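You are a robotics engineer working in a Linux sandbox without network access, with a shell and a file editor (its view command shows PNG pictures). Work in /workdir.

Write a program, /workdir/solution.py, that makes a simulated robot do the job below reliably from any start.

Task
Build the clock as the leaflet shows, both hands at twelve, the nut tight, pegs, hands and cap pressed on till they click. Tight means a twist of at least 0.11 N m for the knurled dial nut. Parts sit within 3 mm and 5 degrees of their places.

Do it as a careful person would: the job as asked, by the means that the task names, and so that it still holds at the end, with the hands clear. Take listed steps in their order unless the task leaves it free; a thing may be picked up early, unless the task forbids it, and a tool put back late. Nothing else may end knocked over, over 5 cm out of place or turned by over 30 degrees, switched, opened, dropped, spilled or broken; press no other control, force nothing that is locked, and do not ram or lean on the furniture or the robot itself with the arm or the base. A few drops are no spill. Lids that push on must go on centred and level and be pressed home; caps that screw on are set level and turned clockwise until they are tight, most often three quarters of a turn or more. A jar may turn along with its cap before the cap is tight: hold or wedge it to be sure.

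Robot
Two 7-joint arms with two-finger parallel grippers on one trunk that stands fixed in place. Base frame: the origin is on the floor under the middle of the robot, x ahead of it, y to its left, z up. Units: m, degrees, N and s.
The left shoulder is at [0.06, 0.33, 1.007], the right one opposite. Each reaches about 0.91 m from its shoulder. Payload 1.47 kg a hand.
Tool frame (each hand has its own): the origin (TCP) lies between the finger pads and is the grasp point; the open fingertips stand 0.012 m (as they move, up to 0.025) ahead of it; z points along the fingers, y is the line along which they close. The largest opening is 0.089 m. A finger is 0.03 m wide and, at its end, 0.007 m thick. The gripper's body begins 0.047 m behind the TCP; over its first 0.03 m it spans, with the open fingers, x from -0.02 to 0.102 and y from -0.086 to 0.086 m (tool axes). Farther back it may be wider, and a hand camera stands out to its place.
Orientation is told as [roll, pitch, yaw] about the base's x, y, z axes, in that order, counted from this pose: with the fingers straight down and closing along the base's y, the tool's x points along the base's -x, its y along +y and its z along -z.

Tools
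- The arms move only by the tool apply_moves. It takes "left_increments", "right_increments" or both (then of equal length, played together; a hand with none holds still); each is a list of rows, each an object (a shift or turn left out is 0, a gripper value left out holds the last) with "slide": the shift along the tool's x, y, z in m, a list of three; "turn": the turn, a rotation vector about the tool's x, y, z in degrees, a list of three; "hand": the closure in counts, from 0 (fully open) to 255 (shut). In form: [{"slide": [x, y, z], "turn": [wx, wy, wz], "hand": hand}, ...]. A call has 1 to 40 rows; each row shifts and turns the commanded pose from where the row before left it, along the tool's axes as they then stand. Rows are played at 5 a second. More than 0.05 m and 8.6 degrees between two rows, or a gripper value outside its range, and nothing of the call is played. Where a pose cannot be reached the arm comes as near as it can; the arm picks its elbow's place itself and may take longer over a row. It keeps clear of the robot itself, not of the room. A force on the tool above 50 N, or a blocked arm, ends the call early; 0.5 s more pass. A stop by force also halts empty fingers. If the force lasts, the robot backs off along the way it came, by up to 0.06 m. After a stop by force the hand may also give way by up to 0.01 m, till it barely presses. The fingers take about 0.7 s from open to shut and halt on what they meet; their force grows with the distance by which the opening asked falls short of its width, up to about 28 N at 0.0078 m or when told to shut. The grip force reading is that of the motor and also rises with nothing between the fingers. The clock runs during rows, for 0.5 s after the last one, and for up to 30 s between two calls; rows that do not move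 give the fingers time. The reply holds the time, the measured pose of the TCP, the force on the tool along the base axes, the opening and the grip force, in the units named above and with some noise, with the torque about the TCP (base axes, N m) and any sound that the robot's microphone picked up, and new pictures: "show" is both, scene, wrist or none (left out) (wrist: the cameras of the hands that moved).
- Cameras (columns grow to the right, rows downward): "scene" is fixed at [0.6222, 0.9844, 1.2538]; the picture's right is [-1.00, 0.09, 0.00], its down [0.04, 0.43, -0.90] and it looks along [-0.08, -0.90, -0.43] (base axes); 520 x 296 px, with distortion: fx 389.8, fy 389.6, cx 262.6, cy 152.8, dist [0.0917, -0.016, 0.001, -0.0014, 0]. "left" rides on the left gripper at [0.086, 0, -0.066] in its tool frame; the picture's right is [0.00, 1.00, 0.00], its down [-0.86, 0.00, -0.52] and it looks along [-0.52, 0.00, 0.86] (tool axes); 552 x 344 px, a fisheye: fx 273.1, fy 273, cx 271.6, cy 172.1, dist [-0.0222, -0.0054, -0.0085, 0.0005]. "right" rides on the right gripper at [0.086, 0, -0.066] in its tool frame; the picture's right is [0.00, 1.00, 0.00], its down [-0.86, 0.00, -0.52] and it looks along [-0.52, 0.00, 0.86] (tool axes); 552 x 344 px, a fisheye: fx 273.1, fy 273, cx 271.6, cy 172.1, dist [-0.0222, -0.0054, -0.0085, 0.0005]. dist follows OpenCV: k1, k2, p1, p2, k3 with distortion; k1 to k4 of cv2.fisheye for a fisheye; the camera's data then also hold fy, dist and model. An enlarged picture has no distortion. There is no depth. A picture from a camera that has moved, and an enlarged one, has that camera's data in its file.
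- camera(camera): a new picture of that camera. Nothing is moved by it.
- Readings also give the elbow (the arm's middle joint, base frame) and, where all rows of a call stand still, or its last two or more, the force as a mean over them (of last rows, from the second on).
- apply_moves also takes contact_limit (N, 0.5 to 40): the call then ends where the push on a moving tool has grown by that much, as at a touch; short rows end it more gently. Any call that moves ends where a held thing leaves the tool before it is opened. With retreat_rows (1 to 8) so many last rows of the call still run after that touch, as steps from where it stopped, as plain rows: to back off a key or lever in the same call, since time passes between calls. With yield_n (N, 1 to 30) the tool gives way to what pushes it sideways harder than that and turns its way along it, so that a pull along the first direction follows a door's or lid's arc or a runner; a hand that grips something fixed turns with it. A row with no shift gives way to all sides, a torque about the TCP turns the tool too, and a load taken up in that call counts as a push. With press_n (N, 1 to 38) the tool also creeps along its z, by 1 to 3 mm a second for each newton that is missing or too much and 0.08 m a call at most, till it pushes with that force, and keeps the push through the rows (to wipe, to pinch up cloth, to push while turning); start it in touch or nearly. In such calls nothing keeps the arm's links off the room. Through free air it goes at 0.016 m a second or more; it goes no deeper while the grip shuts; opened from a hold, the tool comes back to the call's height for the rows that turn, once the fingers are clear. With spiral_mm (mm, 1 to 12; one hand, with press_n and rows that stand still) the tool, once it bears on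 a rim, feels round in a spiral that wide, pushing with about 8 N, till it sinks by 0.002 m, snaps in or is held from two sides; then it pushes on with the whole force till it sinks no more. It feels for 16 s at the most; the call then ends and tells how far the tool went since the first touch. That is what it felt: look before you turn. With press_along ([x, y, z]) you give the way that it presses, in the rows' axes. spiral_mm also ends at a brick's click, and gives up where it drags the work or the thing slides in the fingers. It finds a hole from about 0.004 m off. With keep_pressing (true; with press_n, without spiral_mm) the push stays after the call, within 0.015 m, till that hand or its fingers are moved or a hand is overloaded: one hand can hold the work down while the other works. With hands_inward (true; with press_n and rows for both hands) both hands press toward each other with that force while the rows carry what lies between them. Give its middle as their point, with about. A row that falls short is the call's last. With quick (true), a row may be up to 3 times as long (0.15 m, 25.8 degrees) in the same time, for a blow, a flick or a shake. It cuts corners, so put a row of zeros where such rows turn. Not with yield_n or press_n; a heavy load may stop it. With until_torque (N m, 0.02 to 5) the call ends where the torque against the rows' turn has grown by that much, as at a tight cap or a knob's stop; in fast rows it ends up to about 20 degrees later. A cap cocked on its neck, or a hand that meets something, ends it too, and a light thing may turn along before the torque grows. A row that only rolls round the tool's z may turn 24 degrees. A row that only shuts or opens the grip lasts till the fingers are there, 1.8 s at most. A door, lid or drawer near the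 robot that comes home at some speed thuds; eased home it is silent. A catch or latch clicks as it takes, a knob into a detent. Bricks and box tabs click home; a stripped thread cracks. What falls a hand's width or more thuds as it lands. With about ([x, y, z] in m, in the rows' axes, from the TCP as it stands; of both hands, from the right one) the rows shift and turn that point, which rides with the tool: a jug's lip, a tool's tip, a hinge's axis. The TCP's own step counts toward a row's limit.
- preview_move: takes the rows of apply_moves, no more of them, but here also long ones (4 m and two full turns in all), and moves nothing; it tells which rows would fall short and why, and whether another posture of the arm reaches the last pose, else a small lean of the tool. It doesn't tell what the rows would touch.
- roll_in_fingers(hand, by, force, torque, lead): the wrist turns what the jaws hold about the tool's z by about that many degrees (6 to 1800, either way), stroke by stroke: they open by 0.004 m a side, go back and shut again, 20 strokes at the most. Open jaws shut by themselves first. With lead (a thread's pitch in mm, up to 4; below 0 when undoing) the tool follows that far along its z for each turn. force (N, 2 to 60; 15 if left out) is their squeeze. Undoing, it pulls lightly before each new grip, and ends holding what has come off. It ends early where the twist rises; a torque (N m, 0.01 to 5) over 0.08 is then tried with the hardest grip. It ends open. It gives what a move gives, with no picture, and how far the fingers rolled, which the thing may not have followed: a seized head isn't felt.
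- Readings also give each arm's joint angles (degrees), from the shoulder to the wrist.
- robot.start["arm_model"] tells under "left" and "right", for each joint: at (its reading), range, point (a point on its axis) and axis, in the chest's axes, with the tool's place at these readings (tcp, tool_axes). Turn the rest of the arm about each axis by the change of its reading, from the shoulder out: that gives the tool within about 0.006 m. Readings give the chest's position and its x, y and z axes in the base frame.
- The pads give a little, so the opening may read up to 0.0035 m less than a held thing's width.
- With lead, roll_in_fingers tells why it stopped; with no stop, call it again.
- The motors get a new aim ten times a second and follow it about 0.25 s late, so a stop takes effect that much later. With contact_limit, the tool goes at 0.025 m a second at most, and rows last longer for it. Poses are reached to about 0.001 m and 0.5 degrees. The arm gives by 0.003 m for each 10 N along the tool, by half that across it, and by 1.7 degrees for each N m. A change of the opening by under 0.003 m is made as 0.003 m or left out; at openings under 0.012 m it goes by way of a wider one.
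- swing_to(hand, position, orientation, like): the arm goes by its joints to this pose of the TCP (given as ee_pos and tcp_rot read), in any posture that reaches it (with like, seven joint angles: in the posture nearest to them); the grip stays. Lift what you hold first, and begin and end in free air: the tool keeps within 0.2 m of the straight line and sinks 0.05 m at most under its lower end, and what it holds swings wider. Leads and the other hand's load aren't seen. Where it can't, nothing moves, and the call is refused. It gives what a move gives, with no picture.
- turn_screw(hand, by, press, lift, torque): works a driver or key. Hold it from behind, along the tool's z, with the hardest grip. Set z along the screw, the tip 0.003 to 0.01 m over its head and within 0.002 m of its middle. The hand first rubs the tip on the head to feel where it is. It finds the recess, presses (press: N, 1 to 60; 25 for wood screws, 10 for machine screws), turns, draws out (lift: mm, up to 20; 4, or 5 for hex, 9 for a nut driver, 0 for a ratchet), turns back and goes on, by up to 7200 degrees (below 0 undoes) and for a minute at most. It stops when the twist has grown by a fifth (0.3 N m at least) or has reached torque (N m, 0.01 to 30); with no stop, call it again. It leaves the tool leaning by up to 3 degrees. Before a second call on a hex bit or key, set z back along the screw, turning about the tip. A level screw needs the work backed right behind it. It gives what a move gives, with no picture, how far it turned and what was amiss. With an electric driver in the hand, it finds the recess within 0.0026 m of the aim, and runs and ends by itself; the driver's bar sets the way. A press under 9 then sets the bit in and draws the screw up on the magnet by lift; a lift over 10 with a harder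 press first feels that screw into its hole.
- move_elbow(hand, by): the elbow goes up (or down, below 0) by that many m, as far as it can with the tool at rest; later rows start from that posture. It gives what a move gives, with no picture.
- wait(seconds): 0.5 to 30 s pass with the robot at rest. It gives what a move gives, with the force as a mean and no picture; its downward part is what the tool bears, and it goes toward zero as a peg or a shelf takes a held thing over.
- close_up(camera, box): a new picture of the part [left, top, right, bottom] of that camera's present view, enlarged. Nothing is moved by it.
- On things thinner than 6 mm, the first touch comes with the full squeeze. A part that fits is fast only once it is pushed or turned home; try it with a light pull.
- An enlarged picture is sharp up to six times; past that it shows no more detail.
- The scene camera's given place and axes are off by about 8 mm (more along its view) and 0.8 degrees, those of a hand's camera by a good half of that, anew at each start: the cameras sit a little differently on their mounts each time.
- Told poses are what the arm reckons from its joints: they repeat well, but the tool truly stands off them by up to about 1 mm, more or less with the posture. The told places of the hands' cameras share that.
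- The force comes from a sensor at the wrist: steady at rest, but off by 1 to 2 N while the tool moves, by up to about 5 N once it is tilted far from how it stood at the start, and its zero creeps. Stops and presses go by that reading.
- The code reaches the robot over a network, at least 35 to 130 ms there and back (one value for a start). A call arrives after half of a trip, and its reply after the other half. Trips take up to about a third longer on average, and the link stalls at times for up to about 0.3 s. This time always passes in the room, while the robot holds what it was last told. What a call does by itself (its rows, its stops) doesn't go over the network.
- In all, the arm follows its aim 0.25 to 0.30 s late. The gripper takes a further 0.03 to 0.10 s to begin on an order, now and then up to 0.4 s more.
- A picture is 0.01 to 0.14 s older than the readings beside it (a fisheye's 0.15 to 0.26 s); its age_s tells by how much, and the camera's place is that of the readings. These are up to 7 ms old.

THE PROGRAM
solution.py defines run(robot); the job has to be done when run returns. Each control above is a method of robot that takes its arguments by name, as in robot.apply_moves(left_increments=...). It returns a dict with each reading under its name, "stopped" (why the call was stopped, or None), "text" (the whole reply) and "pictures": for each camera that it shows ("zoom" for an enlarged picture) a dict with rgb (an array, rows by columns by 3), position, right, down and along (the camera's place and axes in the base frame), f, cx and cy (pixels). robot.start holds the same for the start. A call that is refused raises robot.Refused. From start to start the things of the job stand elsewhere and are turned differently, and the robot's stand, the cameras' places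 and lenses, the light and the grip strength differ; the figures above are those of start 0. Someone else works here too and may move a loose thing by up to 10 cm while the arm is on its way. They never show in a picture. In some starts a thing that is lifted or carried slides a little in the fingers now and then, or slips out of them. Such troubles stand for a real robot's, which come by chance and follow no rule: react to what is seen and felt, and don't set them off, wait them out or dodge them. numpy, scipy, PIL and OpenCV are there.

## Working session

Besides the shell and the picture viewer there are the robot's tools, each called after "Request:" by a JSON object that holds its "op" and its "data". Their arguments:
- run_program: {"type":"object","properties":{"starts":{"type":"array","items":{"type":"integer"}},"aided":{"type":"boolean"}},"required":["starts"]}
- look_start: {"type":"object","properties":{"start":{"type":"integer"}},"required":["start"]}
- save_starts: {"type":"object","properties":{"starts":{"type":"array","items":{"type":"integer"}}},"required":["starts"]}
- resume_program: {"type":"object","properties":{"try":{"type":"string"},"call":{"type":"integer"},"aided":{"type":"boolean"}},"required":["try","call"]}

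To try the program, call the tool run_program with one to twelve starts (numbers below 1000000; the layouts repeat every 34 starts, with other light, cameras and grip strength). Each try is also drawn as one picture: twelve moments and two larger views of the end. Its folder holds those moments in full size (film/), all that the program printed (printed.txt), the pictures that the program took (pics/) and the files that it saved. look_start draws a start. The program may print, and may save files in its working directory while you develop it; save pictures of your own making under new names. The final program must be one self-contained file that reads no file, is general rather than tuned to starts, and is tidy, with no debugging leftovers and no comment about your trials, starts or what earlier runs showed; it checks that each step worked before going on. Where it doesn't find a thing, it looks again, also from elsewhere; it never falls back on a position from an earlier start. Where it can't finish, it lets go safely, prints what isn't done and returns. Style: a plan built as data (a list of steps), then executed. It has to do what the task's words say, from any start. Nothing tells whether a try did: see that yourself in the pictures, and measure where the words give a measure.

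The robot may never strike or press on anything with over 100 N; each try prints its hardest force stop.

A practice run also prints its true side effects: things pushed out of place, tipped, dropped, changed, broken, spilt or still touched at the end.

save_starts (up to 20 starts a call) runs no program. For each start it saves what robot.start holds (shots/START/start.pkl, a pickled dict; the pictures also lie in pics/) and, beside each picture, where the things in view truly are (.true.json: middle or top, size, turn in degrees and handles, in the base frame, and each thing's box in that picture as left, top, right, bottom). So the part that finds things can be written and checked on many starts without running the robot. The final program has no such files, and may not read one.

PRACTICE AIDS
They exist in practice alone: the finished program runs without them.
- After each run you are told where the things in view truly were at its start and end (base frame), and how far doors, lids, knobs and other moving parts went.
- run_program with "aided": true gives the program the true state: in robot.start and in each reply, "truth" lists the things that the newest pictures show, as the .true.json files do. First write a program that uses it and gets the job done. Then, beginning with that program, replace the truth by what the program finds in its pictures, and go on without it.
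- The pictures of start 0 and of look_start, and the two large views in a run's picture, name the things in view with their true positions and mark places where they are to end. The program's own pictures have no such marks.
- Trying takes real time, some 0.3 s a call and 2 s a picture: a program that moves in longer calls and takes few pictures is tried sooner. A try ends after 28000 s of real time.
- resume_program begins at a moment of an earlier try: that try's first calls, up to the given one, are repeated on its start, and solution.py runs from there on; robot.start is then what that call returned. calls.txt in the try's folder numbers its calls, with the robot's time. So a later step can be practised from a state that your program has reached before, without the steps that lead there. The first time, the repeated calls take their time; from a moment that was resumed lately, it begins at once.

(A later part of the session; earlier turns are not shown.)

```bash
cd /workdir && grep "=====\|inspect\|laid\|relocate\|meet\|TROUBLE" runs/065_start146/log.txt | sed -n '6,60p' | sed 's/ [0-9]*s\]/]/; s/, \[[^]]*\])//' | cut -c1-90
```

```text
[125] ===== 7 press an orange peg in at 3 cpu 4
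[139] inspect orange peg ([729.3, -383.2, 750.5] tilt 90 0.84 41.7
[139] relocate  gap 4.0
[154] laid [704.0, -432.7, 751.3] worth 6.3 [0.0, 0.4, -0.5]
[168] inspect orange peg ([704.4, -433.1, 750.2] tilt 90 0.84 42.1
[188] meet [590.7, -224.0, 843.0] [0.3, -1.0, 0.0] 1.0 tilt 35 [ -27.2   32.    15.9  115.
[222] TROUBLE the part does not sit in its place
[255] inspect orange peg ([664.0, -329.5, 750.6] tilt 90 0.89 41.7
[255] relocate  gap 2.1
[272] laid [719.0, -432.7, 751.2] worth 6.8 [0.5, -1.2, -0.9]
[286] inspect orange peg ([714.0, -433.5, 750.4] tilt 90 0.88 42.6
[304] meet [590.1, -225.3, 843.4] [0.1, -1.2, 0.0] 0.99 tilt 35 [ -27.7   31.8   16.2  115
[338] TROUBLE the part does not sit in its place
[380] inspect orange peg ([726.3, -224.5, 751.1] tilt 91 0.89 42.0
[380] relocate  gap 0.4
[395] laid [714.7, -431.6, 751.4] worth 3.9 [0.1, 0.7, -0.6]
[409] inspect orange peg ([714.4, -431.4, 750.5] tilt 91 0.97 43.1
[427] meet [589.6, -212.7, 844.1] [-1.3, -1.3, 0.1] 1.0 tilt 35 [ -23.2   30.8   13.   116
[480] ===== 8 press an orange peg in at 6 cpu 19
[494] inspect orange peg ([609.4, -160.4, 744.3] tilt 90 0.92 40.2
[515] meet [590.6, -211.2, 842.9] [0.6, -1.2, 0.0] 0.99 tilt 30 [ -20.6   29.    11.   117
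[547] TROUBLE the part does not sit in its place
[580] inspect orange peg ([717.6, -144.5, 772.2] tilt 90 0.97 39.1
[580] relocate  gap 3.2
[596] laid [709.7, -421.2, 751.3] worth 1.4 [0.8, 0.2, -1.4]
[610] inspect orange peg ([711.8, -421.1, 749.7] tilt 89 0.8 41.9
[628] meet [590.3, -204.7, 843.9] [0.7, -1.0, 0.0] 0.98 tilt 30 [ -19.6   28.7   10.8  117
[640] TROUBLE the hole at 6 is not where it was
[652] TROUBLE the hole at 6 is not where it was
[664] TROUBLE the hole at 6 is not where it was
[675] laid [644.6, 217.5, 758.8] worth 10.0 [0.1, -0.9, -1.9]
```

```bash
cd /workdir; ls; ls src dev; wc -l src/*; cat src/a_core.py
```

```text
dev
pics
runs
shots
solution.py
src
start0
v
dev:
_cal.py
base.py
build.py
cal1.py
cal2.pkl
cal2.py
cal3.py
cal4.pkl
cal4.py
cl.py
col1.py
col2.py
col3.py
dim1.py
dim2.py
drop.sh
e1.py
e2.py
e3.py
e4.py
e5.py
ed.py
ev.sh
f1.py
final.py
grid.py
head.py
hook.py
kin.py
lg.sh
load.py
main.py
mont.py
mv.py
mv1.py
p1.py
p2.py
pick.py
pos1.py
q1.py
q10.py
q11.py
q12.py
q13.py
q14.py
q15.py
q16.py
q17.py
q18.py
q2.py
q20.py
q21.py
q22.py
q23.py
q24.py
q3.py
q4.py
q5.py
q6.py
q7.py
q8.py
q9.py
rec.py
replay.py
s1.py
s2.py
s3.py
s4.py
sh.py
show1.py
show2.py
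show3.py
show4.py
show5.py
st.sh
sz.py
t1.py
t2.py
tr.py
truth.py
x1.py
x10.py
x11.py
x12.py
x13.py
x14.py
x15.py
x16.py
x17.py
x18.py
x19.py
x2.py
x20.py
x3.py
x4.py
x5.py
x6.py
x7.py
x8.py
x9.py
xlib.py
y1.py

src:
a_core.py
b_calib.py
c_parts.py
d_grips.py
e_bench.py
f_steps.py
   617 src/a_core.py
   159 src/b_calib.py
   426 src/c_parts.py
   153 src/d_grips.py
   521 src/e_bench.py
   614 src/f_steps.py
  2490 total
"""Builds the toy clock of the leaflet with two arms and their hand cameras."""
from contextlib import suppress
from itertools import product

import cv2
import numpy as np
from scipy.ndimage import binary_erosion, binary_fill_holes, binary_opening, distance_transform_edt, map_coordinates
from scipy.optimize import least_squares
from scipy.spatial.transform import Rotation

MM = 0.001
UP = np.array([0.0, 0.0, 1.0])
FINGERS_DOWN = np.diag([-1.0, 1.0, -1.0])
WIDEST = 0.0888


class Trouble(Exception):
    """Something did not work out; the step may be tried again."""


class OutOfSight(Trouble):
    """No camera can be brought over a place."""


# ---------------------------------------------------------------- geometry

def unit(v):
    v = np.asarray(v, float)
    return v / np.linalg.norm(v)


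def spin(axis, degrees):
    return Rotation.from_rotvec(unit(axis) * np.radians(degrees)).as_matrix()


def level(heading):
    """The horizontal unit vector with this heading."""
    return np.array([np.cos(np.radians(heading)), np.sin(np.radians(heading)), 0.0])


def heading_of(v):
    return np.degrees(np.arctan2(v[1], v[0]))


def apart(a, b):
    """The distance between points, seen from above."""
    return np.linalg.norm((a - b)[..., :2], axis=-1)


def wrap(degrees, period=360.0):
    return (degrees + period / 2) % period - period / 2


def angle_between(a, b):
    return np.degrees(np.arccos(np.clip(unit(a) @ unit(b), -1, 1)))


def lean(heading, tilt):
    """Tool axes with the camera's side toward the heading and the fingers leaning that way."""
    return spin(UP, heading + 180) @ spin([0, 1, 0], tilt) @ FINGERS_DOWN


def axes_about(z, x=(1.0, 0.0, 0.0)):
    """Axes with the given z, and x as near as can be to the given one."""
    z = unit(z)
    y = np.cross(z, x)
    y = unit(y if np.linalg.norm(y) > 1e-6 else np.cross(z, [0.0, 1.0, 0.0]))
    return np.column_stack([np.cross(y, z), y, z])


def circle(radius, height=0.0, count=36):
    a = np.arange(count) * 2 * np.pi / count
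    return np.column_stack([radius * np.cos(a), radius * np.sin(a), np.full(count, height)])


def cylinder(radius, low, high):
    return np.vstack([circle(radius, low), circle(radius, high)])


def block(xs, ys, zs):
    return np.array([[x, y, z] for x in xs for y in ys for z in zs], float)


class Pose:
    """A place and three axes."""

    def __init__(self, p=(0.0, 0.0, 0.0), R=None):
        self.p = np.array(p, float)
        self.R = np.eye(3) if R is None else np.array(R, float)

    def __call__(self, points):
        return self.p + np.asarray(points, float) @ self.R.T

    def __matmul__(self, other):
        return Pose(self(other.p), self.R @ other.R)

    def __add__(self, shift):
        return Pose(self.p + shift, self.R)

    def local(self, points):
        return (np.asarray(points, float) - self.p) @ self.R

    def inverse(self):
        return Pose(-self.p @ self.R, self.R.T)

    def nudged(self, change):
        """Shifted and turned along its own axes by six numbers (m, rad)."""
        return self @ Pose(change[:3], Rotation.from_rotvec(change[3:6]).as_matrix())

    def turned(self, axis, degrees, about):
        R = spin(axis, degrees)
        return Pose(about + R @ (self.p - about), R @ self.R)

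    def turn_to(self, other):
        """The rotation vector (degrees, own axes) that leads to the other pose."""
        return Rotation.from_matrix(self.R.T @ other.R).as_rotvec(degrees=True)


def tip_reach(opening):
    """How far the fingertips stand ahead of the TCP: they swing on 55 mm links."""
    return np.sqrt(0.055 ** 2 - (opening / 2 - 0.009) ** 2) - 0.0299


def finger_boxes(opening):
    """The two fingers as boxes in the tool's frame: lowest and highest corner of each."""
    boxes = MM * np.array([[[-16, 0, -11], [16, 7, 0]], [[-16, 0, -40], [16, 8, -11]],
                           [[-9, 0, -70], [9, 13, -10.5]]]) + [0, opening / 2, tip_reach(opening)]
    return np.vstack([boxes, np.sort(boxes * [1, -1, 1], axis=1)])


# The gripper's body, its motor, the camera and the wrist, likewise.
BODY_BOXES = MM * np.array([[[-21, -53, -120], [28, 53, -47]], [[-58, -42, -150], [45, 42, -82]],
                            [[0, -48, -105], [112, 48, -62]], [[-46, -46, -300], [46, 46, -120]]])


def hand_boxes(opening):
    """The whole hand: the fingers, their links and all behind them."""
    links = MM * np.array([[[-17, 0, -55], [17, 21, -38]], [[-19, 0, -75], [19, 37, -52]],
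                           [[-12, 0, -100], [12, 53, -61]]]) + [0, opening / 2, tip_reach(opening)]
    return np.vstack([finger_boxes(opening), links, np.sort(links * [1, -1, 1], axis=1), BODY_BOXES])


def gap_to_boxes(points, boxes):
    """How far the nearest of the points is from any of the boxes; below 0 inside one."""
    beyond = np.maximum(boxes[:, 0] - points[:, None], points[:, None] - boxes[:, 1])
    gaps = np.linalg.norm(np.maximum(beyond, 0), axis=2) + np.minimum(beyond.max(axis=2), 0)
    return gaps.min(initial=1.0)


def lowest(pose, boxes):
    """The height of the lowest corner of boxes that ride with a pose."""
    return pose.p[2] + (boxes * pose.R[2]).min(axis=1).sum(axis=1).min()


# ---------------------------------------------------------------- pictures

# Colours as (red - green, green - blue) over the brightest channel.
PALETTE = {"grey": (0.0, 0.0), "wood": (0.19, 0.21), "orange": (0.41, 0.28), "yellow": (0.21, 0.48),
           "red": (0.54, 0.0), "teal": (-0.52, -0.02), "blue": (-0.23, -0.34)}


def told_pose(picture):
    axes = np.column_stack([picture["right"], picture["down"], picture["along"]])
    return Pose(picture["position"], Rotation.from_matrix(axes).as_matrix())


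class View:
    """An enlarged picture, the place of its camera, and the hands that stand in its way."""

    def __init__(self, picture, pose, grey=1.0, hands=(), shades=PALETTE):
        self.rgb = (np.asarray(picture["rgb"]) / grey).astype(np.float32)
        self.f = picture["f"]
        self.c = np.array([picture["cx"], picture["cy"]], float)
        self.pose, self.hands, self.shades, self.tints = pose, list(hands), shades, {}
        smooth = cv2.GaussianBlur(self.rgb, (0, 0), 0.9)
        self.light = np.log(smooth.mean(axis=2) + 15.0)
        self.warmth = np.log(smooth[..., :2].sum(axis=2) + 30.0) - 0.6 * np.log(smooth[..., 2] + 15.0)
        self.chroma = -np.diff(smooth, axis=2) / (smooth.max(axis=2, keepdims=True) + 12.0)

    def tint(self, colour, rivals=tuple(PALETTE)):
        """For each pixel 1 at this colour, falling to 0 at any of the others."""
        shade = self.shades[colour]
        if (shade, rivals) not in self.tints:
            gaps = {name: np.subtract(shade, PALETTE[name]) for name in rivals if name != colour}
            shares = [(self.chroma - PALETTE[name]) @ gap / (gap @ gap) for name, gap in gaps.items()]
            self.tints[shade, rivals] = np.clip(np.min(shares, axis=0), 0.0, 1.0).astype(np.float32)
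        return self.tints[shade, rivals]

    def shade_at(self, points):
        return [np.median(sample(self.chroma[..., channel], self.pixels(points))) for channel in (0, 1)]

    def colourful(self):
        """1 where something stands on the grey of the table and the trays."""
        return (np.linalg.norm(self.chroma, axis=2) > 0.14).astype(np.float32)

    def silhouette(self, pieces, margin):
        mask = np.zeros(self.light.shape, np.float32)
        width = max(1, int(2 * margin * self.scale_at(pieces[0].mean(axis=0))))
        for piece in pieces:
            hull = cv2.convexHull(np.round(self.pixels(piece)).astype(np.int32))
            cv2.polylines(cv2.fillConvexPoly(mask, hull, 1.0), [hull], True, 1.0, width)
        return mask

    def unhidden(self, points, margin=0.6 * MM):
        """Which of the points are in the picture and not behind a finger."""
        seen = self.shows(self.pixels(points), 4)
        for hand, opening in self.hands:
            eye = hand.local(self.pose.p)
            ray = hand.local(points) - eye
            for box in finger_boxes(opening) + [[-margin], [margin]]:
                cuts = (box - eye) / np.where(ray == 0, 1e-9, ray)[..., None, :]
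                enter, leave = cuts.min(axis=-2).max(axis=-1), cuts.max(axis=-2).min(axis=-1)
                seen &= (enter > leave) | (enter > 1) | (leave < 0)
        return seen

    def pixels(self, points, pose=None):
        d = (pose or self.pose).local(points)
        return self.c + self.f * d[..., :2] / np.maximum(d[..., 2:], 1e-3)

    def rays(self, pixels):
        d = (np.asarray(pixels, float) - self.c) / self.f
        return np.concatenate([d, np.ones_like(d[..., :1])], axis=-1) @ self.pose.R.T

    def on_plane(self, pixels, point, normal=UP):
        d = self.rays(pixels)
        return self.pose.p + d * ((point - self.pose.p) @ normal / (d @ normal))[..., None]

    def shows(self, pixels, margin=2):
        far = np.array(self.rgb.shape[1::-1]) - 1 - margin
        return np.all((pixels >= margin) & (pixels <= far), axis=-1)

    def scale_at(self, point):
        """Pixels per metre at a point."""
        return self.f / self.pose.local(point)[2]


class Chart:
    """A view redrawn on a plane: columns run along the plane's x, rows along its y."""

    def __init__(self, view, plane, half, pitch):
        self.plane, self.pitch = plane, pitch
        self.middle = int(round(half / pitch))
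        cells = np.arange(2 * self.middle + 1)
        self.grid = self.points(np.stack(np.meshgrid(cells, cells), axis=-1))
        source = view.pixels(self.grid)
        self.valid, self.source = view.shows(source).astype(np.float32), source.astype(np.float32)
        self.rgb = self.drawn(view.rgb)

    def drawn(self, field):
        return cv2.remap(field, self.source, None, cv2.INTER_LINEAR, borderMode=cv2.BORDER_REPLICATE)

    def points(self, cells):
        flat = (np.asarray(cells, float) - self.middle) * self.pitch
        return self.plane.p + flat @ self.plane.R[:, :2].T

    def cells(self, points):
        return self.plane.local(points)[..., :2] / self.pitch + self.middle

    def blurred(self, field, size):
        return cv2.GaussianBlur(field, (0, 0), size / self.pitch)


def sample(field, pixels):
    return map_coordinates(field, [pixels[..., 1], pixels[..., 0]], order=1, mode="nearest")


def falling_edges(field, pixels, normals, reach):
    """Where the field falls most steeply along each normal: the offsets and the slopes."""
    steps = np.arange(-reach - 1, reach + 1.01, 0.5)
    profile = sample(field, pixels[:, None] + steps[None, :, None] * normals[:, None])
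    slope = profile[:, :-2] - profile[:, 2:]
    best = np.argmax(slope[:, 1:-1] * (1 - 0.3 * (steps[2:-2] / reach) ** 2), axis=1) + 1
    a, b, c = (slope[np.arange(len(best)), best + k] for k in (-1, 0, 1))
    return steps[best + 1] + 0.5 * np.clip(0.5 * (a - c) / np.minimum(a - 2 * b + c, -1e-9), -1, 1), b


def peaks(field, above, apart):
    """Local maxima, the highest first, as (column, row)."""
    size = 2 * int(apart) + 1
    top = (field > above) & (field >= cv2.dilate(field, np.ones((size, size), np.uint8)))
    rows, columns = np.nonzero(top)
    return np.column_stack([columns, rows])[np.argsort(-field[rows, columns])].astype(float)


def outline(view, pieces, spacing):
    """Samples of the outline of some convex pieces: two corners and a share for each, and its normal."""
    hulls, ends, shares, normals, first = [], [], [], [], 0
    for piece in pieces:
        pixels = view.pixels(piece).astype(np.float32)
        order = cv2.convexHull(pixels, clockwise=False, returnPoints=False).ravel()
        sides = pixels[np.roll(order, -1)] - pixels[order]
        lengths = np.maximum(np.linalg.norm(sides, axis=1), 1e-6)
        outward = sides @ [[0, -1], [1, 0]] / lengths[:, None]
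        walk = np.arange(spacing / 2, lengths.sum(), spacing)
        side = np.searchsorted(np.cumsum(lengths), walk).clip(0, len(order) - 1)
        shares.append(1 - (np.cumsum(lengths)[side] - walk) / lengths[side])
        ends.append(first + np.column_stack([order[side], np.roll(order, -1)[side]]))
        normals.append(outward[side])
        hulls.append((outward, np.sum(outward * pixels[order], axis=1)))
        first += len(piece)
    owner = np.repeat(np.arange(len(pieces)), [len(share) for share in shares])
    ends, shares, normals = np.vstack(ends), np.concatenate(shares), np.vstack(normals)
    points = between(pieces, ends, shares)
    free, outside = view.unhidden(points), view.pixels(points) + 2.0 * normals
    for index, (outward, offsets) in enumerate(hulls):
        free &= (owner == index) | ((outside @ outward.T - offsets).max(axis=1) > 1.0)
    return ends[free], shares[free], normals[free]


def between(pieces, ends, shares):
    corners = np.vstack(pieces)
    return corners[ends[:, 0]] * (1 - shares[:, None]) + corners[ends[:, 1]] * shares[:, None]


def fit_outline(sights, guess, spread, reaches=(3.0, 1.5, 0.8, 0.5), steep=0.08):
    """Fits a shape's numbers so that its outline lies where the pictures' fields fall off.

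    Each sight is a view, a field in it and a function from the numbers to convex pieces; edges are
    sought within the reaches (mm). Returns the numbers and the share of the outline that lies on an edge.
    """
    count = len(guess)
    blurs = [0.0015 * np.linalg.norm(shape(guess)[0][0] - view.pose.p) for view, _, shape in sights]
    guess, spread = np.r_[guess, np.zeros(len(sights))], np.r_[spread, blurs]
    x = guess.copy()

    def misses(numbers):
        """How far the edges lie from the outline, which blur may swell a little in each sight."""
        return np.concatenate([np.zeros(0)] + [
            (np.sum((view.pixels(between(shape(numbers), ends, shares)) - pixels) * normals, axis=1)
             + numbers[count + index] * scale) / max(0.12 * MM * scale, 0.5)
            for index, view, shape, scale, ends, shares, normals, pixels in marks])

    for reach in reaches:
        marks, total = [], 0
        for index, (view, field, shape) in enumerate(sights):
            pieces = shape(x)
            scale = view.scale_at(pieces[0].mean(axis=0))
            size = np.ptp(view.pixels(np.vstack(pieces)), axis=0).max()
            ends, shares, normals = outline(view, pieces, max(size / 40, 2.0))
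            total += len(ends)
            if len(ends):
                pixels = view.pixels(between(pieces, ends, shares)) + x[count + index] * scale * normals
                offsets, slopes = falling_edges(field, pixels, normals, max(np.ceil(reach * MM * scale), 2))
                found = slopes > np.clip(0.3 * np.percentile(slopes, 80), 0.3 * steep, steep)
                marks.append((index, view, shape, scale, ends[found], shares[found], normals[found],
                              (pixels + offsets[:, None] * normals)[found]))
        for _ in range(3):
            miss = misses(x)
            slopes = np.column_stack([(misses(x + 1e-3 * step) - miss) / 1e-3 for step in np.diag(spread)])
            weights = 0.1 / (1 + (miss / max(1.5, 2.0 * reach)) ** 2)
            x = x - spread * np.linalg.solve(slopes.T @ (weights[:, None] * slopes) + np.eye(len(x)),
                                             slopes.T @ (weights * miss) + (x - guess) / spread)
    return x[:count], np.sum(np.abs(misses(x)) < 2.5) / max(total, 12)


# ---------------------------------------------------------------- the arms

class Linkage:
    """The joints of one arm, to choose a posture with the elbow up."""

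    def __init__(self, start, side):
        model, chest = start["arm_model"][side], np.array(start["chest position"])
        self.zero, self.limits = np.radians(model["at"]), np.radians(model["range"])
        self.points = np.array(model["point"]) + chest
        self.axes = np.array([unit(axis) for axis in model["axis"]])
        self.tool = Pose(model["tcp"] + chest, np.array(model["tool_axes"]).T)
        self.sense = np.array([-1, 1, -1, 1, -1, 1, -1]) if side == "left" else np.ones(7)

    def forward(self, joints):
        moved, points, axes = Pose(), [], []
        for point, axis, angle in zip(self.points, self.axes, joints - self.zero):
            points.append(moved(point))
            axes.append(moved.R @ axis)
            R = moved.R @ cv2.Rodrigues(axis * angle)[0]
            moved = Pose(points[-1] - R @ point, R)
        return moved @ self.tool, np.array(points), np.array(axes)

    def solve(self, goal, joints):
        for count in range(50):
            tool, points, axes = self.forward(joints)
            miss = np.r_[goal.p - tool.p, 0.3 * cv2.Rodrigues(goal.R @ tool.R.T)[0].ravel()]
            jacobian = np.vstack([np.cross(axes, tool.p - points).T, 0.3 * axes.T])
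            inverse = jacobian.T @ np.linalg.inv(jacobian @ jacobian.T + 1e-4 * np.eye(6))
            step = inverse @ miss
            if count < 35:
                step -= 0.5 * joints[2] * (np.eye(7) - inverse @ jacobian)[:, 2]
            step *= min(1.0, 0.3 / max(np.abs(step).max(), 1e-9))
            joints = np.clip(joints + step, self.limits[:, 0] + 0.03, self.limits[:, 1] - 0.03)
            if np.abs(step).max() < 1e-3:
                break
        return joints, np.linalg.norm(miss)

    def posture(self, goal):
        bearing = heading_of(goal.p - self.points[0])
        wrist = np.radians(wrap(bearing - heading_of(np.cross(UP, goal.R[:, 1]))))
        options = []
        for roll, bend in ((0, 1.0), (1.3, 0.8), (-1.3, 0.8), (0, -0.3)):
            seed = np.array([np.radians(bearing), 0.5, 0, 1.4, roll, bend,
                             np.clip(wrist - roll, -2.9, 2.9)])
            joints, miss = self.solve(goal, seed * self.sense)
            options.append((1000 * miss + 0.3 * abs(joints[4]) + abs(joints[2]), joints))
        return np.degrees(min(options, key=lambda option: option[0])[1])


class Arm:
    """One arm with its gripper and its camera."""

    def __init__(self, robot, side):
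        self.robot, self.side = robot, side
        self.linkage = Linkage(robot.start, side)
        self.shoulder = self.linkage.points[0]
        self.grip, self.clicked = None, False
        self.read(robot.start)
        self.lens = {key: robot.start["pictures"][side][key] for key in ("f", "cx", "cy", "dist")}
        self.frame_size = np.array(robot.start["pictures"][side]["rgb"].shape[1::-1])
        self.told_mounts = [self.pose.inverse() @ told_pose(robot.start["pictures"][side])]
        self.mount_error, self.grey, self.shades = np.zeros(6), np.ones(3), dict(PALETTE)

    def read(self, reply):
        if self.side + "_ee_pos" in reply:
            get = lambda name: np.array(reply[f"{self.side}_{name}"], float)
            turn = Rotation.from_euler("xyz", get("tcp_rot"), degrees=True).as_matrix()
            self.pose = Pose(get("ee_pos"), turn @ FINGERS_DOWN)
            self.force, self.moment = get("force"), get("moment")
            self.opening, self.squeeze = float(get("opening")), float(get("grasp_force"))
            self.joints = get("joint angles")
        self.clicked |= "snap" in reply["text"] or "click" in reply["text"]
        return reply

    # -- reach

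    def stretch(self, pose):
        """The distance from the shoulder to the wrist; the straight arm measures 0.649 m."""
        z = pose.R[:, 2]
        d = pose.p - 0.247 * z - self.shoulder
        return np.hypot(d @ z, np.linalg.norm(d - (d @ z) * z) - 0.076)

    def reaches(self, pose):
        return 0.25 < self.stretch(pose) < 0.632

    def can_take(self, pose):
        """Whether the joints allow the pose; slower to tell than the reach."""
        tool = self.linkage.forward(np.radians(self.linkage.posture(pose)))[0]
        return np.linalg.norm(tool.p - pose.p) < MM and np.linalg.norm(tool.turn_to(pose)) < 0.5

    def bearing(self, point):
        return heading_of(point - self.shoulder)

    # -- motion

    def swing(self, goal, floor):
        """Goes by the joints, elbow up, to a pose over the goal, with the hand above the floor all the way."""
        boxes = hand_boxes(self.opening)
        for spare in np.arange(0.01, 0.2, 0.02):
            if lowest(self.pose, boxes) < floor + spare - 0.005:
                self.shift((floor + spare - lowest(self.pose, boxes)) * UP, step=0.025, rest=0)
            end = goal + max(0.0, floor + spare - lowest(goal, boxes)) * UP
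            joints = self.linkage.posture(end)
            if all(lowest(self.linkage.forward(np.radians(angles))[0], boxes) > floor - 0.005
                   for angles in np.linspace(self.joints, joints, 12)):
                break
        stride = 160
        for _ in range(10):
            strides = np.ceil(np.abs(joints - self.joints).max() / stride)
            try:
                if strides <= 1:
                    return self.swing_to(end, joints)
                nearer = self.joints + (joints - self.joints) / strides
                self.swing_to(self.linkage.forward(np.radians(nearer))[0], nearer)
                stride = 160
            except self.robot.Refused:                 # a sharply bent wrist has to unfold a little first
                stride = 25
        raise Trouble(f"the {self.side} arm finds no way")

    def swing_to(self, pose, joints):
        turn = Rotation.from_matrix(pose.R @ FINGERS_DOWN).as_euler("xyz", degrees=True)
        return self.checked(self.robot.swing_to(hand=self.side, position=pose.p.tolist(),
                                                orientation=turn.tolist(), like=joints.tolist()))

    def rows(self, poses, step, sweep):
        rows, last = [], self.pose
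        for pose in poses:
            shift, turn = pose.p - last.p, last.turn_to(pose)
            count = int(max(1, np.ceil(np.linalg.norm(shift) / step),
                            np.ceil(np.linalg.norm(turn) / sweep)))
            axes = last.R
            for _ in range(count):
                rows.append({"slide": (shift @ axes / count).tolist(), "turn": (turn / count).tolist()})
                axes = axes @ Rotation.from_rotvec(turn / count, degrees=True).as_matrix()
            last = pose
        return rows

    def checked(self, reply, may_stop=False):
        self.read(reply)
        if "out of reach" in reply["text"]:
            raise Trouble(f"the {self.side} arm falls short")
        if reply["stopped"] and not (may_stop and "asked" in reply["stopped"]):
            raise Trouble(reply["stopped"])
        return reply

    def play(self, rows, **options):
        for first in range(0, len(rows), 40):
            reply = self.robot.apply_moves(**{self.side + "_increments": rows[first:first + 40]}, **options)
            if self.checked(reply, may_stop=bool(options))["stopped"]:
                break
        return reply

    def move(self, *poses, step=0.04, sweep=8.0, opening=None, rest=1, **options):
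        """Goes through the poses in straight lines and returns the reply."""
        rows = self.rows(poses, step, sweep) + [{"slide": [0, 0, 0]} for _ in range(rest)]
        if opening is not None:
            rows[0]["hand"] = self.counts(opening)
        return self.play(rows, **options)

    def shift(self, by, **options):
        return self.move(self.pose + by, **options)

    def pause(self):
        """Stands still for a fresh reading, and ends a push."""
        return self.move(self.pose)

    def settle(self, pose, within=0.25 * MM, tries=7):
        """Repeats a small move until the measured pose is the wanted one; height matters less."""
        for count in range(tries):
            miss = (pose.p - self.pose.p) * [1, 1, 0.5]
            if (np.linalg.norm(miss) < within * (1 + 0.1 * count)
                    and np.linalg.norm(self.pose.turn_to(pose)) < 0.45):
                break
            share = 0.6 if np.linalg.norm(miss) < MM else 1.0
            turn = np.radians(self.pose.turn_to(pose))
            self.move(self.pose.nudged(share * np.r_[self.pose.local(pose.p), turn]), step=0.005)

    def lower(self, goal, limit=2.5, step=1.5 * MM):
        """Goes down to the goal or to a touch; returns how far above the goal it ended."""
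        self.move(goal, step=step, contact_limit=limit)
        return self.pose.p[2] - goal.p[2]

    def rise(self, height):
        self.move(self.pose + min(height, 0.015) * UP, self.pose + height * UP, step=0.01)

    def give(self, load):
        """How far the aim must lie beyond the tool for it to push straight down with this load (N)."""
        return -load * MM * (UP + 0.44 * level(self.bearing(self.pose.p)))

    def press(self, most, travel, point):
        """Pushes down in steps until a click, keeping a point of the tool from wandering; returns its way down."""
        start, spot, idle, pushed = self.pose.p, self.pose(point), self.force, np.zeros(3)
        for _ in range(24):
            load, moved = self.force - idle, self.pose(point) - spot
            trace(round(load[2]), round(-1000 * moved[2], 1))
            if (self.clicked or load[2] > most or -moved[2] > travel or np.linalg.norm(moved[:2]) > 3 * MM
                    or np.linalg.norm(pushed - moved) > 0.03):
                break
            step = self.give(3.0) + (0.3 * load * MM - 0.6 * moved) * [1, 1, 0]
            self.shift(step, step=1.5 * MM)
            pushed += step
        log('press', traced(), mm3(moved), self.clicked)
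        with suppress(Trouble):                        # a part that sits fast may hold the hand back
            self.shift(self.pose.p - start - pushed, step=6 * MM)
        return -moved[2]

    def bear_down(self, load):
        """One firm push from a touch; a far-stretched arm gives so much that the call ends as blocked."""
        with suppress(Trouble):
            self.move(self.pose, rest=16, press_n=load, press_along=(unit(self.give(load)) @ self.pose.R).tolist())

    @staticmethod
    def counts(opening):
        return int(np.clip(round(255 * (1 - opening / WIDEST)), 0, 255))

    def holds(self):
        """Whether the fingers still squeeze something of the gripped part's width; rubber is too soft to feel."""
        width = self.grip.width
        fits = max(0.5 * width, width - 6 * MM) < self.opening < width + 3 * MM
        return self.grip.part.soft or fits and self.squeeze > 3

    def jaws(self, opening, rest=1):
        with suppress(Trouble):                        # rubber that buckles in the grip is reported as lost
            self.play([{"hand": self.counts(opening)}] + [{"slide": [0, 0, 0]}] * rest)

    # -- sight

    @property
    def told_mount(self):
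        return Pose(np.mean([mount.p for mount in self.told_mounts], axis=0),
                    Rotation.from_matrix([mount.R for mount in self.told_mounts]).mean().as_matrix())

    @property
    def mount(self):
        """The camera's place on the tool."""
        return self.told_mount.nudged(self.mount_error)

    def picture(self, point, radius):
        """An enlarged picture of a ball about a point that is given in the tool's frame."""
        d = self.mount.local(point)
        off_axis = np.arctan2(np.hypot(d[0], d[1]), d[2])
        bent = off_axis * (1 + np.polyval(np.r_[self.lens["dist"][::-1], 0], off_axis ** 2))
        middle = [self.lens["cx"], self.lens["cy"]] + self.lens["f"] * bent * unit(d[:2] + 1e-9)
        half = np.clip(self.lens["f"] * np.arctan2(radius, np.linalg.norm(d)), 40, 171)
        middle = np.clip(middle, half, self.frame_size - half)
        reply = self.robot.close_up(camera=self.side, box=np.r_[middle - half, middle + half].tolist())
        return reply["pictures"]["zoom"]

    def view(self, point, radius):
        picture = self.picture(self.pose.local(point), radius)
        return View(picture, told_pose(picture).nudged(self.mount_error), self.grey,
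                    [(self.pose, self.opening)], self.shades)

    def hand_view(self, point, radius):
        """Like view, with the point and the result in the tool's frame."""
        return View(self.picture(point, radius), self.mount, self.grey, [(Pose(), self.opening)], self.shades)

    def aim(self, point, distance, heading, tilt=25.0, above=10.0, aside=0.0):
        """A pose that shows the point from this distance, so many degrees off the camera's axis."""
        R, mount = lean(heading, tilt), self.mount
        sight = mount.R @ spin([1, 0, 0], above) @ spin([0, 1, 0], aside) @ UP
        return Pose(point - R @ (mount.p + distance * sight), R)
```

```bash
cd /workdir; sed -n 1,420p src/f_steps.py
```

```text
# ---------------------------------------------------------------- the steps

class Step:
    """One step of the leaflet: a part is put in its place, seen to sit there, and made fast."""

    kind, seat = None, 0.0         # the kind of part, and the height of its underside in the clock
    travel = 0.0                   # how much higher it may sit until it is made fast
    lows, tilts = (1.2, 3.0, 4.5), (32, 42, 22, 52)

    def __init__(self, bench):
        self.bench, self.arm = bench, bench.right
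        self.part = self.kind and self.kind(bench.mm)

    def attempt(self, again):
        if not (again and self.part and self.sits()):
            self.place()
            if not self.sits():
                raise Trouble("the part does not sit in its place")
        self.bench.left.grip = self.bench.right.grip = None
        self.fasten()

    def place(self):
        raise NotImplementedError

    def fasten(self):
        pass

    def give_up(self):
        """Puts down what is still held."""
        for arm in self.bench.arms:
            if arm.grip:
                self.bench.lay_down(arm, *self.bench.free_room(arm))

    def home(self, arm):
        """The part's pose in the finished clock."""
        return self.bench.on_clock(arm, self.seat)

    def goal(self, arm, grip, home):
        return grip.tool(home) if self.part.keyed else grip.upright(home.p, arm.bearing(home.p))

    def can_place(self, arm, grip):
        goal = self.goal(arm, grip, self.home(arm))
        return arm.reaches(goal + [0.004, 0, -0.01]) and arm.reaches(goal + [0.004, 0, 0.07])

    def stances(self, arm, pose):
        """How high on the part the pads' corners may stand (mm), and how the tool may lean."""
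        return self.lows, self.tilts

    def grips(self, arm, pose):
        """The grips with which this arm can take the part from its pose into the clock."""
        if not is_level(pose):
            return []
        heading = heading_of(pose.R[:, 0]) if self.part.keyed else arm.bearing(pose.p)
        return [grip for grip in upright_grips(self.part, pose, heading, *self.stances(arm, pose))
                if self.can_place(arm, grip)]

    def take(self):
        self.arm = self.bench.take(self.part, self.grips)
        return self.arm

    def is_seen(self, part, lifts=(0.0,)):
        """Looks whether the part is in its place, or higher by one of the lifts."""
        self.bench.sight_clock(self.arm)
        home = self.home(self.arm)
        view = self.arm.view(home.p, part.extent + 0.01)
        pose, quality = max((part.fit([view], home + lift * part.mm * UP, (1, 1, 3, 0, 0, 4)) for lift in lifts),
                            key=lambda fit: fit[1])
        log('sits', pstr(home.inverse() @ pose), round(quality, 2), round(part.likeness([view], pose), 1))
        show(view, [part.solid(pose)], 'sits')
        self.turned = home.turn_to(pose)[2]
        return self.looks_right(view, pose, quality) and apart(pose.p, home.p) < 2.5 * MM

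    def looks_right(self, view, pose, quality):
        return quality > 0.4

    def sits(self):
        return self.is_seen(self.part, {0.0, self.travel / 2, self.travel})


class FindCase(Step):
    """The case stays where it stands; it serves to calibrate the cameras."""

    def place(self):
        for arm in (self.bench.left, self.bench.right):
            self.bench.calibrate_arm(arm)

    def sits(self):
        return np.linalg.norm(self.bench.left.clock.p - self.bench.right.clock.p) < 4 * MM


class SurveyPegs(Step):
    """A look over the pegs tells where their tray is, and the shades of their paints in this light."""

    def place(self):
        bench, self.shades = self.bench, {"orange": [], "teal": []}
        for shift in [(-0.06, -0.28), (-0.06, -0.36), (-0.06, -0.18), (0.03, -0.3)]:
            spot = bench.middle + [*shift, 0]
            arm, view = bench.overview(spot)
            show(view, [], 'over')
            for colour, shades in self.shades.items():
                peg = Peg(bench.mm, colour)
                poses = sorted((pose for _, pose in bench.spot(arm, view, peg, spot)),
                               key=lambda pose: -peg.likeness([view], pose))
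                shades += [view.shade_at(pose(circle(3, peg.height / 2) * bench.mm)) for pose in poses[:3]]
            if self.sits():
                for arm in bench.arms:
                    arm.shades.update({colour: tuple(np.median(shades, axis=0))
                                       for colour, shades in self.shades.items()})
                log('shades', {colour: np.round(shades, 2).tolist() for colour, shades in self.shades.items()})
                return

    def sits(self):
        return min(len(shades) for shades in self.shades.values()) >= 5


class ClearRoundCase(Step):
    """Small parts that lie where the dial will overhang are moved to a free place."""

    def strays(self):
        bench = self.bench
        arm, view = bench.overview(bench.right.clock.p + [0, -0.1, 0])
        return [(part, pose.p) for part in (Peg(bench.mm, "teal"), Peg(bench.mm, "orange"), Cap(bench.mm))
                for doubts, pose in bench.spot(arm, view, part, bench.right.clock.p + [0, -0.1, 0])
                if doubts < 1 and 72 < apart(pose.p, arm.clock.p) / bench.mm < DIAL_RADIUS + 24]

    def place(self):
        bench, self.moved = self.bench, self.strays()
        for part, spot in self.moved:
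            found = bench.inspect(bench.right, part, spot)
            if found:
                bench.relocate(bench.right, part, *found)

    def sits(self):
        return not (self.moved and self.strays())


class FitMovement(Step):
    kind, seat = Movement, POCKET_FLOOR

    def grips(self, arm, pose):
        width, heading = self.part.width * self.part.mm, heading_of(pose.R[:, 0])
        grips = [Grip(self.part, pose, pinch(pose.p + low * MM * UP, heading, tilt, width, back * MM),
                      width, 10 * MM, abs(tilt - 30) / 100 + (low - 7.5) / 5)
                 for tilt, back in ((12, 13), (20, 10), (28, 7.5), (34, 7.5), (40, 7.5)) for low in (7.5, 9.5)]
        return [grip for grip in grips if self.can_place(arm, grip)]

    def draw_out(self, arm, shaft, pose):
        """Draws the movement by its shaft from under the dial to the nearest free place."""
        bench, width = self.bench, shaft.width * shaft.mm
        chart, room = bench.free_room(arm)
        worth = (np.minimum(room, 0.034) + np.minimum(bench.beyond_dial(chart.grid), 0.062)
                 - 0.1 * apart(chart.grid, pose.p))
        way = (chart.grid.reshape(-1, 3)[np.argmax(worth)] - pose.p) * [1, 1, 0]
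        log('draw out', mm3(way))
        tool = pinch(pose.p + 41 * shaft.mm * UP, arm.bearing(pose.p), 30, width)
        bench.pick(arm, Grip(shaft, pose, tool, width, 10 * MM), 8 * MM)
        arm.shift(way, step=4 * MM, contact_limit=4)
        arm.lower(arm.pose + -0.016 * UP)
        bench.laid[shaft.name] = arm.pose(arm.grip.held.p)
        bench.release(arm)

    def uncover(self):
        """Sees to it that the movement does not lie under the rim of the waiting dial."""
        bench, shaft, arm = self.bench, Shaft(self.bench.mm), self.bench.find_dial()
        view, clear, before = arm.view(bench.dial.p, 0.18), 45 * bench.mm, bench.dial.p + [-0.11, -0.04, 0]
        if any(doubts < 1 and bench.beyond_dial(pose.p) > clear
               for doubts, pose in bench.spot(*bench.overview(before), self.part, before)):
            return
        chart = Chart(view, Pose(bench.on_table(arm, bench.dial.p, 30)), 0.16, 0.5 * MM)
        spots = blobs(chart, view.tint("yellow"), 1.5 * MM, 0.15, 0.008)
        for spot in [spot for spot in spots if MM < bench.beyond_dial(spot) < clear][:5]:
            found = bench.inspect(bench.use(arm), shaft, spot)
            if found:
                return self.draw_out(arm, shaft, found[0])

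    def place(self):
        if not self.bench.left.grip:
            self.uncover()
        bench, arm = self.bench, self.take()
        bench.travel(arm, arm.grip.tool(self.home(arm)) + arm.clock.R @ [-0.03, 0, 0.06])
        if not bench.see_clock(arm, arm.view(bench.on_clock(arm, CASE_TOP).p, 0.11)):
            raise Trouble("the case is not where it was")
        bench.look_in_hand(arm, self.part, (2, 2, 0.3, 0.3, 1, 1))
        goal = arm.grip.tool(self.home(arm))
        bench.travel(arm, goal + 0.035 * UP, rest=0)
        if arm.lower(goal + 0.015 * UP, 4, 4 * MM) > 2 * MM:
            raise Trouble("the case is not where it was")
        bench.feel_in(arm, goal + -2 * MM * UP, 0.016, 4.5 * MM, 1.2 * MM)
        bench.release(arm)
        bench.landmark = self.part, self.seat


class Threaded(Step):
    """A part that goes over the shaft."""

    rest, slack = 0.0, 0.0         # how far above its seat it is let down to, and how much higher it may stick

    def over_shaft(self):
        """Brings the part over the shaft's tip; returns the tool's pose with the part at home."""
        bench, arm = self.bench, self.take()
        above = (SHAFT_TIP + 8 - self.seat) * bench.mm * UP
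        goal = self.goal(arm, arm.grip, self.home(arm))
        bench.travel(arm, goal + (above + 0.03 * np.cross(goal.R[:, 1], UP) + 0.011 * self.part.keyed * goal.R[:, 1]))
        foot = bench.find_shaft(arm)
        self.look_in_hand(arm)
        goal = self.goal(arm, arm.grip, self.home(arm) + (foot - arm.clock.p))
        arm.move(goal + above, step=0.015)
        return goal

    def look_in_hand(self, arm):
        self.bench.look_in_hand(arm, self.part, (2, 2, 0.3, 0.5, 2, 3))

    def thread(self):
        goal, mm = self.over_shaft(), self.bench.mm
        start = (SHAFT_TIP + 2.5 - self.seat - self.rest) * mm
        return self.bench.feel_in(self.arm, goal + self.rest * mm * UP, start, self.slack * mm, 0.8 * MM)

    def place(self):
        self.thread()
        self.bench.release(self.arm, 9 * MM)


class FitWasher(Threaded):
    def stances(self, arm, pose):
        """Off its pin, a washer is held only if the pads' corners touch the floor just beyond its middle."""
        if self.bench.is_on_pin(arm, pose):
            return self.lows, self.tilts
        return (-1.5,), (52, 60, 42), -1.8 * MM


class FitRubberWasher(FitWasher):
    kind, seat, rest, slack, travel = RubberWasher, MOVEMENT_TOP, 9.0, 9.0, 14.0
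    lows, tilts = (-2.5,), (45, 52)

    def look_in_hand(self, arm):
        pass

    def looks_right(self, view, pose, quality):
        """It may hang askew on the thread."""
        return quality > 0.4 or self.part.convinces([view], pose)

    def fasten(self):
        """Rubber clings to the thread, so the fingers, astride the shaft, slide it down."""
        bench, opening = self.bench, 13.5 * MM
        arm = self.arm = bench.arm_for(self.arm.clock.p)
        top = bench.on_clock(arm, self.seat + self.part.height).p
        for tilt in range(0, 40, 2):
            goal = pinch(top, arm.bearing(top), tilt, opening, back=(15 if tilt == 0 else 6) * MM)
            if arm.reaches(goal + -3 * MM * UP):
                break
        bench.travel(arm, goal + 0.05 * UP, opening=opening)
        arm.settle(goal + 0.042 * UP, 0.5 * MM, 3)
        arm.lower(goal + -1.5 * MM * UP, 4, 2.5 * MM)
        log('ram', tilt, mm3(arm.pose.p - goal.p))
        arm.rise(0.06)
        if not self.is_seen(self.part):
            raise Trouble("the rubber washer is not down")


class FitDial(Step):
    """The left hand takes the dial by its near rim; the right hand's camera guides it over the shaft."""

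    kind, seat = Dial, CASE_TOP

    def at_rim(self, rim, heading, lever, lifted, pitch, opening, gap=0.0):
        """The tool's pose, pitched down, with its lower finger under the rim; the dial is lifted about a pivot."""
        R, way = lean(heading, 90 - pitch) @ spin(UP, -90), level(heading)
        edge = rim + lever * (way - spin(np.cross(UP, way), lifted) @ way)
        across = spin(np.cross(UP, way), pitch) @ UP
        return Pose(edge + (opening / 2 - gap) * across + (0.016 - tip_reach(opening)) * R[:, 2], R)

    def lift(self, arm):
        bench, thickness = self.bench, self.part.thickness * self.bench.mm
        bench.find_dial()
        heading = heading_of(bench.dial.R[:, 0])
        pose = Pose(bench.on_table(arm, bench.dial.p, self.part.rests[0]), spin(UP, heading))
        rim, lever = pose.p - DIAL_RADIUS * bench.mm * level(heading), (DIAL_RADIUS + 35) * bench.mm
        first = self.at_rim(rim, heading, lever, 0, 35, 0.026, 0.004)
        before = first + -0.03 * level(heading)
        bench.travel(bench.use(arm), before + 0.03 * UP, opening=0.026)
        if arm.move(before, first, step=4 * MM, contact_limit=4)["stopped"]:
            arm.shift(-0.03 * level(heading), step=0.01)
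            raise Trouble("something is in the way of the dial")
        angles = [(16 * share, 35 - 19 * share) for share in np.linspace(0, 1, 13)]
        slants = np.radians([pitch - lifted for lifted, pitch in angles])
        openings = 0.004 + (0.016 * np.sin(slants) + thickness) / np.cos(slants)
        rows = arm.rows([self.at_rim(rim, heading, lever, *angle, opening)
                         for angle, opening in zip(angles, openings)], 0.05, 8)
        for row, opening in list(zip(rows, openings))[::4]:
            row["hand"] = arm.counts(opening)
        arm.play(rows)
        arm.move(self.at_rim(rim, heading, lever, 16, 16, thickness), opening=0, rest=4)
        log('dial grip', 'w %.1f' % (arm.opening * 1000), arm.force, arm.joints)
        pivot = rim + lever * level(heading)
        arm.grip = Grip(self.part, pose.turned(np.cross(UP, level(heading)), 16, pivot), arm.pose, thickness, 0)
        arm.shift(0.06 * UP, step=8 * MM)
        bench.check_hold(arm)

    def watch(self, arm, eye):
        """Corrects the dial's pose in the fingers by the other hand's camera."""
        view = eye.view(self.bench.on_clock(eye, 40).p, 0.125)
        seen = self.part.fit_holes(view, arm.pose @ arm.grip.held)
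        log('watch', pstr((arm.pose @ arm.grip.held).inverse() @ seen))
        show(view, [self.part.solid(seen)], 'watch')
        arm.grip.held = arm.pose.inverse() @ seen

    def place(self):
        bench, arm, eye = self.bench, self.bench.left, self.bench.right
        if not arm.grip:
            self.lift(arm)
        bench.sight_clock(eye)
        middle = bench.on_clock(eye, 35).p
        bench.look_from(eye, middle, 0.28, 45, 8, turn=75 - eye.bearing(middle))
        eye.jaws(0)
        if not bench.see_clock(eye, eye.view(middle, 0.125)):
            raise Trouble("the case is not where it was")
        goal = lambda height: arm.grip.tool(bench.on_clock(eye, height) @ Pose(R=spin([0, 1, 0], 10)))
        arm.move(goal(95), goal(70), step=0.025, rest=3)
        log('dial over', arm.joints)
        for _ in range(2):
            self.watch(arm, eye)
            arm.settle(goal(62), 0.3 * MM, 5)
        bench.feel_in(arm, goal(48), 14 * bench.mm, 2 * MM, 1.5 * MM)
        self.watch(arm, eye)
        bench.feel_in(arm, goal(35.5), 12.5 * bench.mm, 2 * MM, 0.7 * MM)
        view = eye.view(middle, 0.125)
        log('hanger %.2f' % hanger_shown(view, eye.clock, bench.mm))
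        show(view, [], 'hanger')
        if hanger_shown(view, eye.clock, bench.mm) < 0.15:
            raise Trouble("the case is not where it was")
        bench.face, bench.landmark, bench.dial = DIAL_TOP, (Sleeve(bench.mm), 0.0), None
        self.ease_down(arm, 10, 160 * bench.mm)

    def ease_down(self, arm, slope, lever):
        """The fingers open and sink from under the rim of the sloping dial, whose far side bears already."""
        heading = heading_of(arm.pose.R[:, 2])
        rim = arm.pose.p - self.at_rim(np.zeros(3), heading, lever, slope, slope, arm.grip.width).p
        arm.grip = None
        for lifted, pitch, opening in ((9.5, 12, 0.010), (7, 22, 0.022), (3, 30, 0.036), (-1, 35, 0.044)):
            arm.move(self.at_rim(rim, heading, lever, lifted, pitch, opening), opening=opening, step=3 * MM, sweep=2)
        back = arm.pose + -0.04 * level(heading)
        arm.move(back, back + 0.1 * UP, step=0.01)

    def sits(self):
        bench, eye = self.bench, self.bench.right
        if bench.face != DIAL_TOP:
            return False
        view = bench.sight_clock(eye)
        off = self.home(eye).inverse() @ self.part.fit_holes(view, self.home(eye))
        log('sits', pstr(off))
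        return np.linalg.norm(off.p) < 3 * MM and np.linalg.norm(Pose().turn_to(off)) < 2

    def give_up(self):
        arm = self.bench.left
        if arm.grip:
            self.bench.park(arm)
            arm.lower(arm.grip.tool(arm.grip.source), 3, 3 * MM)
            self.ease_down(arm, 16, (DIAL_RADIUS + 35) * self.bench.mm)


class Pressed(Step):
    """A part that is pushed home till it clicks: in the grip first, and then with the fingertips."""

    astride, clicked = 0.0, False

    def press_in_grip(self, height):
        arm, arm.clicked = self.arm, False
        point, arm.grip = arm.grip.held.p, None
        arm.press(26, height + 2 * MM, point)
        self.bench.release(arm)
        self.clicked = arm.clicked

    def fasten(self):
        if not self.clicked:
            arm = self.arm = self.bench.arm_for(self.home(self.arm).p)
            arm.clicked, top = False, self.home(arm).p + self.part.height * self.bench.mm * UP
            height = self.bench.push_home(arm, top, self.astride, self.travel * self.bench.mm)
            self.clicked = arm.clicked or -3 * MM < height < -1.0 * MM
            if not (self.clicked and self.sits()):
                raise Trouble(f"the {self.part.name} has not clicked")


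class FitPeg(Pressed):
    lows, tilts, travel = (2.0,), (25, 35, 45, 55), Peg.stem

    def __init__(self, bench, colour, hour):
        super().__init__(bench)
        self.part, self.hour = Peg(bench.mm, colour), hour

    def home(self, arm):
        return Pose(self.bench.hole(arm, self.hour))

    def tilt_for(self, arm):
        """The least lean with which an arm reaches the hole; None if it does not."""
        home, width = self.home(arm), self.part.width * self.part.mm
        return next((tilt for tilt in range(30, 61, 5) if self.can_place(
            arm, Grip(self.part, home, pinch(home.p, arm.bearing(home.p), tilt, width), width, 0))), None)

    def grips(self, arm, pose):
        if abs(pose.R[2, 2]) < 0.15 and self.tilt_for(self.bench.other(arm)):
            return stem_grips(self.part, pose)
        return super().grips(arm, pose)

    def place(self):
        bench, arm, stem = self.bench, self.take(), Peg.stem * self.bench.mm
        if arm.grip.width < Peg.radius * bench.mm:
            arm = self.arm = bench.hand_over(arm, self.tilt_for(bench.other(arm)))
        hole = self.home(arm).p
        bench.travel(arm, self.goal(arm, arm.grip, Pose(hole)) + (0.033 * UP - 0.02 * level(arm.bearing(hole))))
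        view = arm.view(hole, 0.03)
        holes = dark_holes(Chart(view, Pose(hole), 0.01, 0.15 * MM), 2.9 * bench.mm)
        log('hole', mm3(holes - hole))
        show(view, [], 'hole')
        if not len(holes):
            raise Trouble(f"the hole at {self.hour} is not where it was")
        bench.look_in_hand(arm, Crown(self.part), (2, 2, 0.3, 1, 1, 0))
        goal = self.goal(arm, arm.grip, Pose(holes[0]))
        beside = goal + 5.5 * MM * unit((arm.clock.p - hole) * [1, 1, 0])
```

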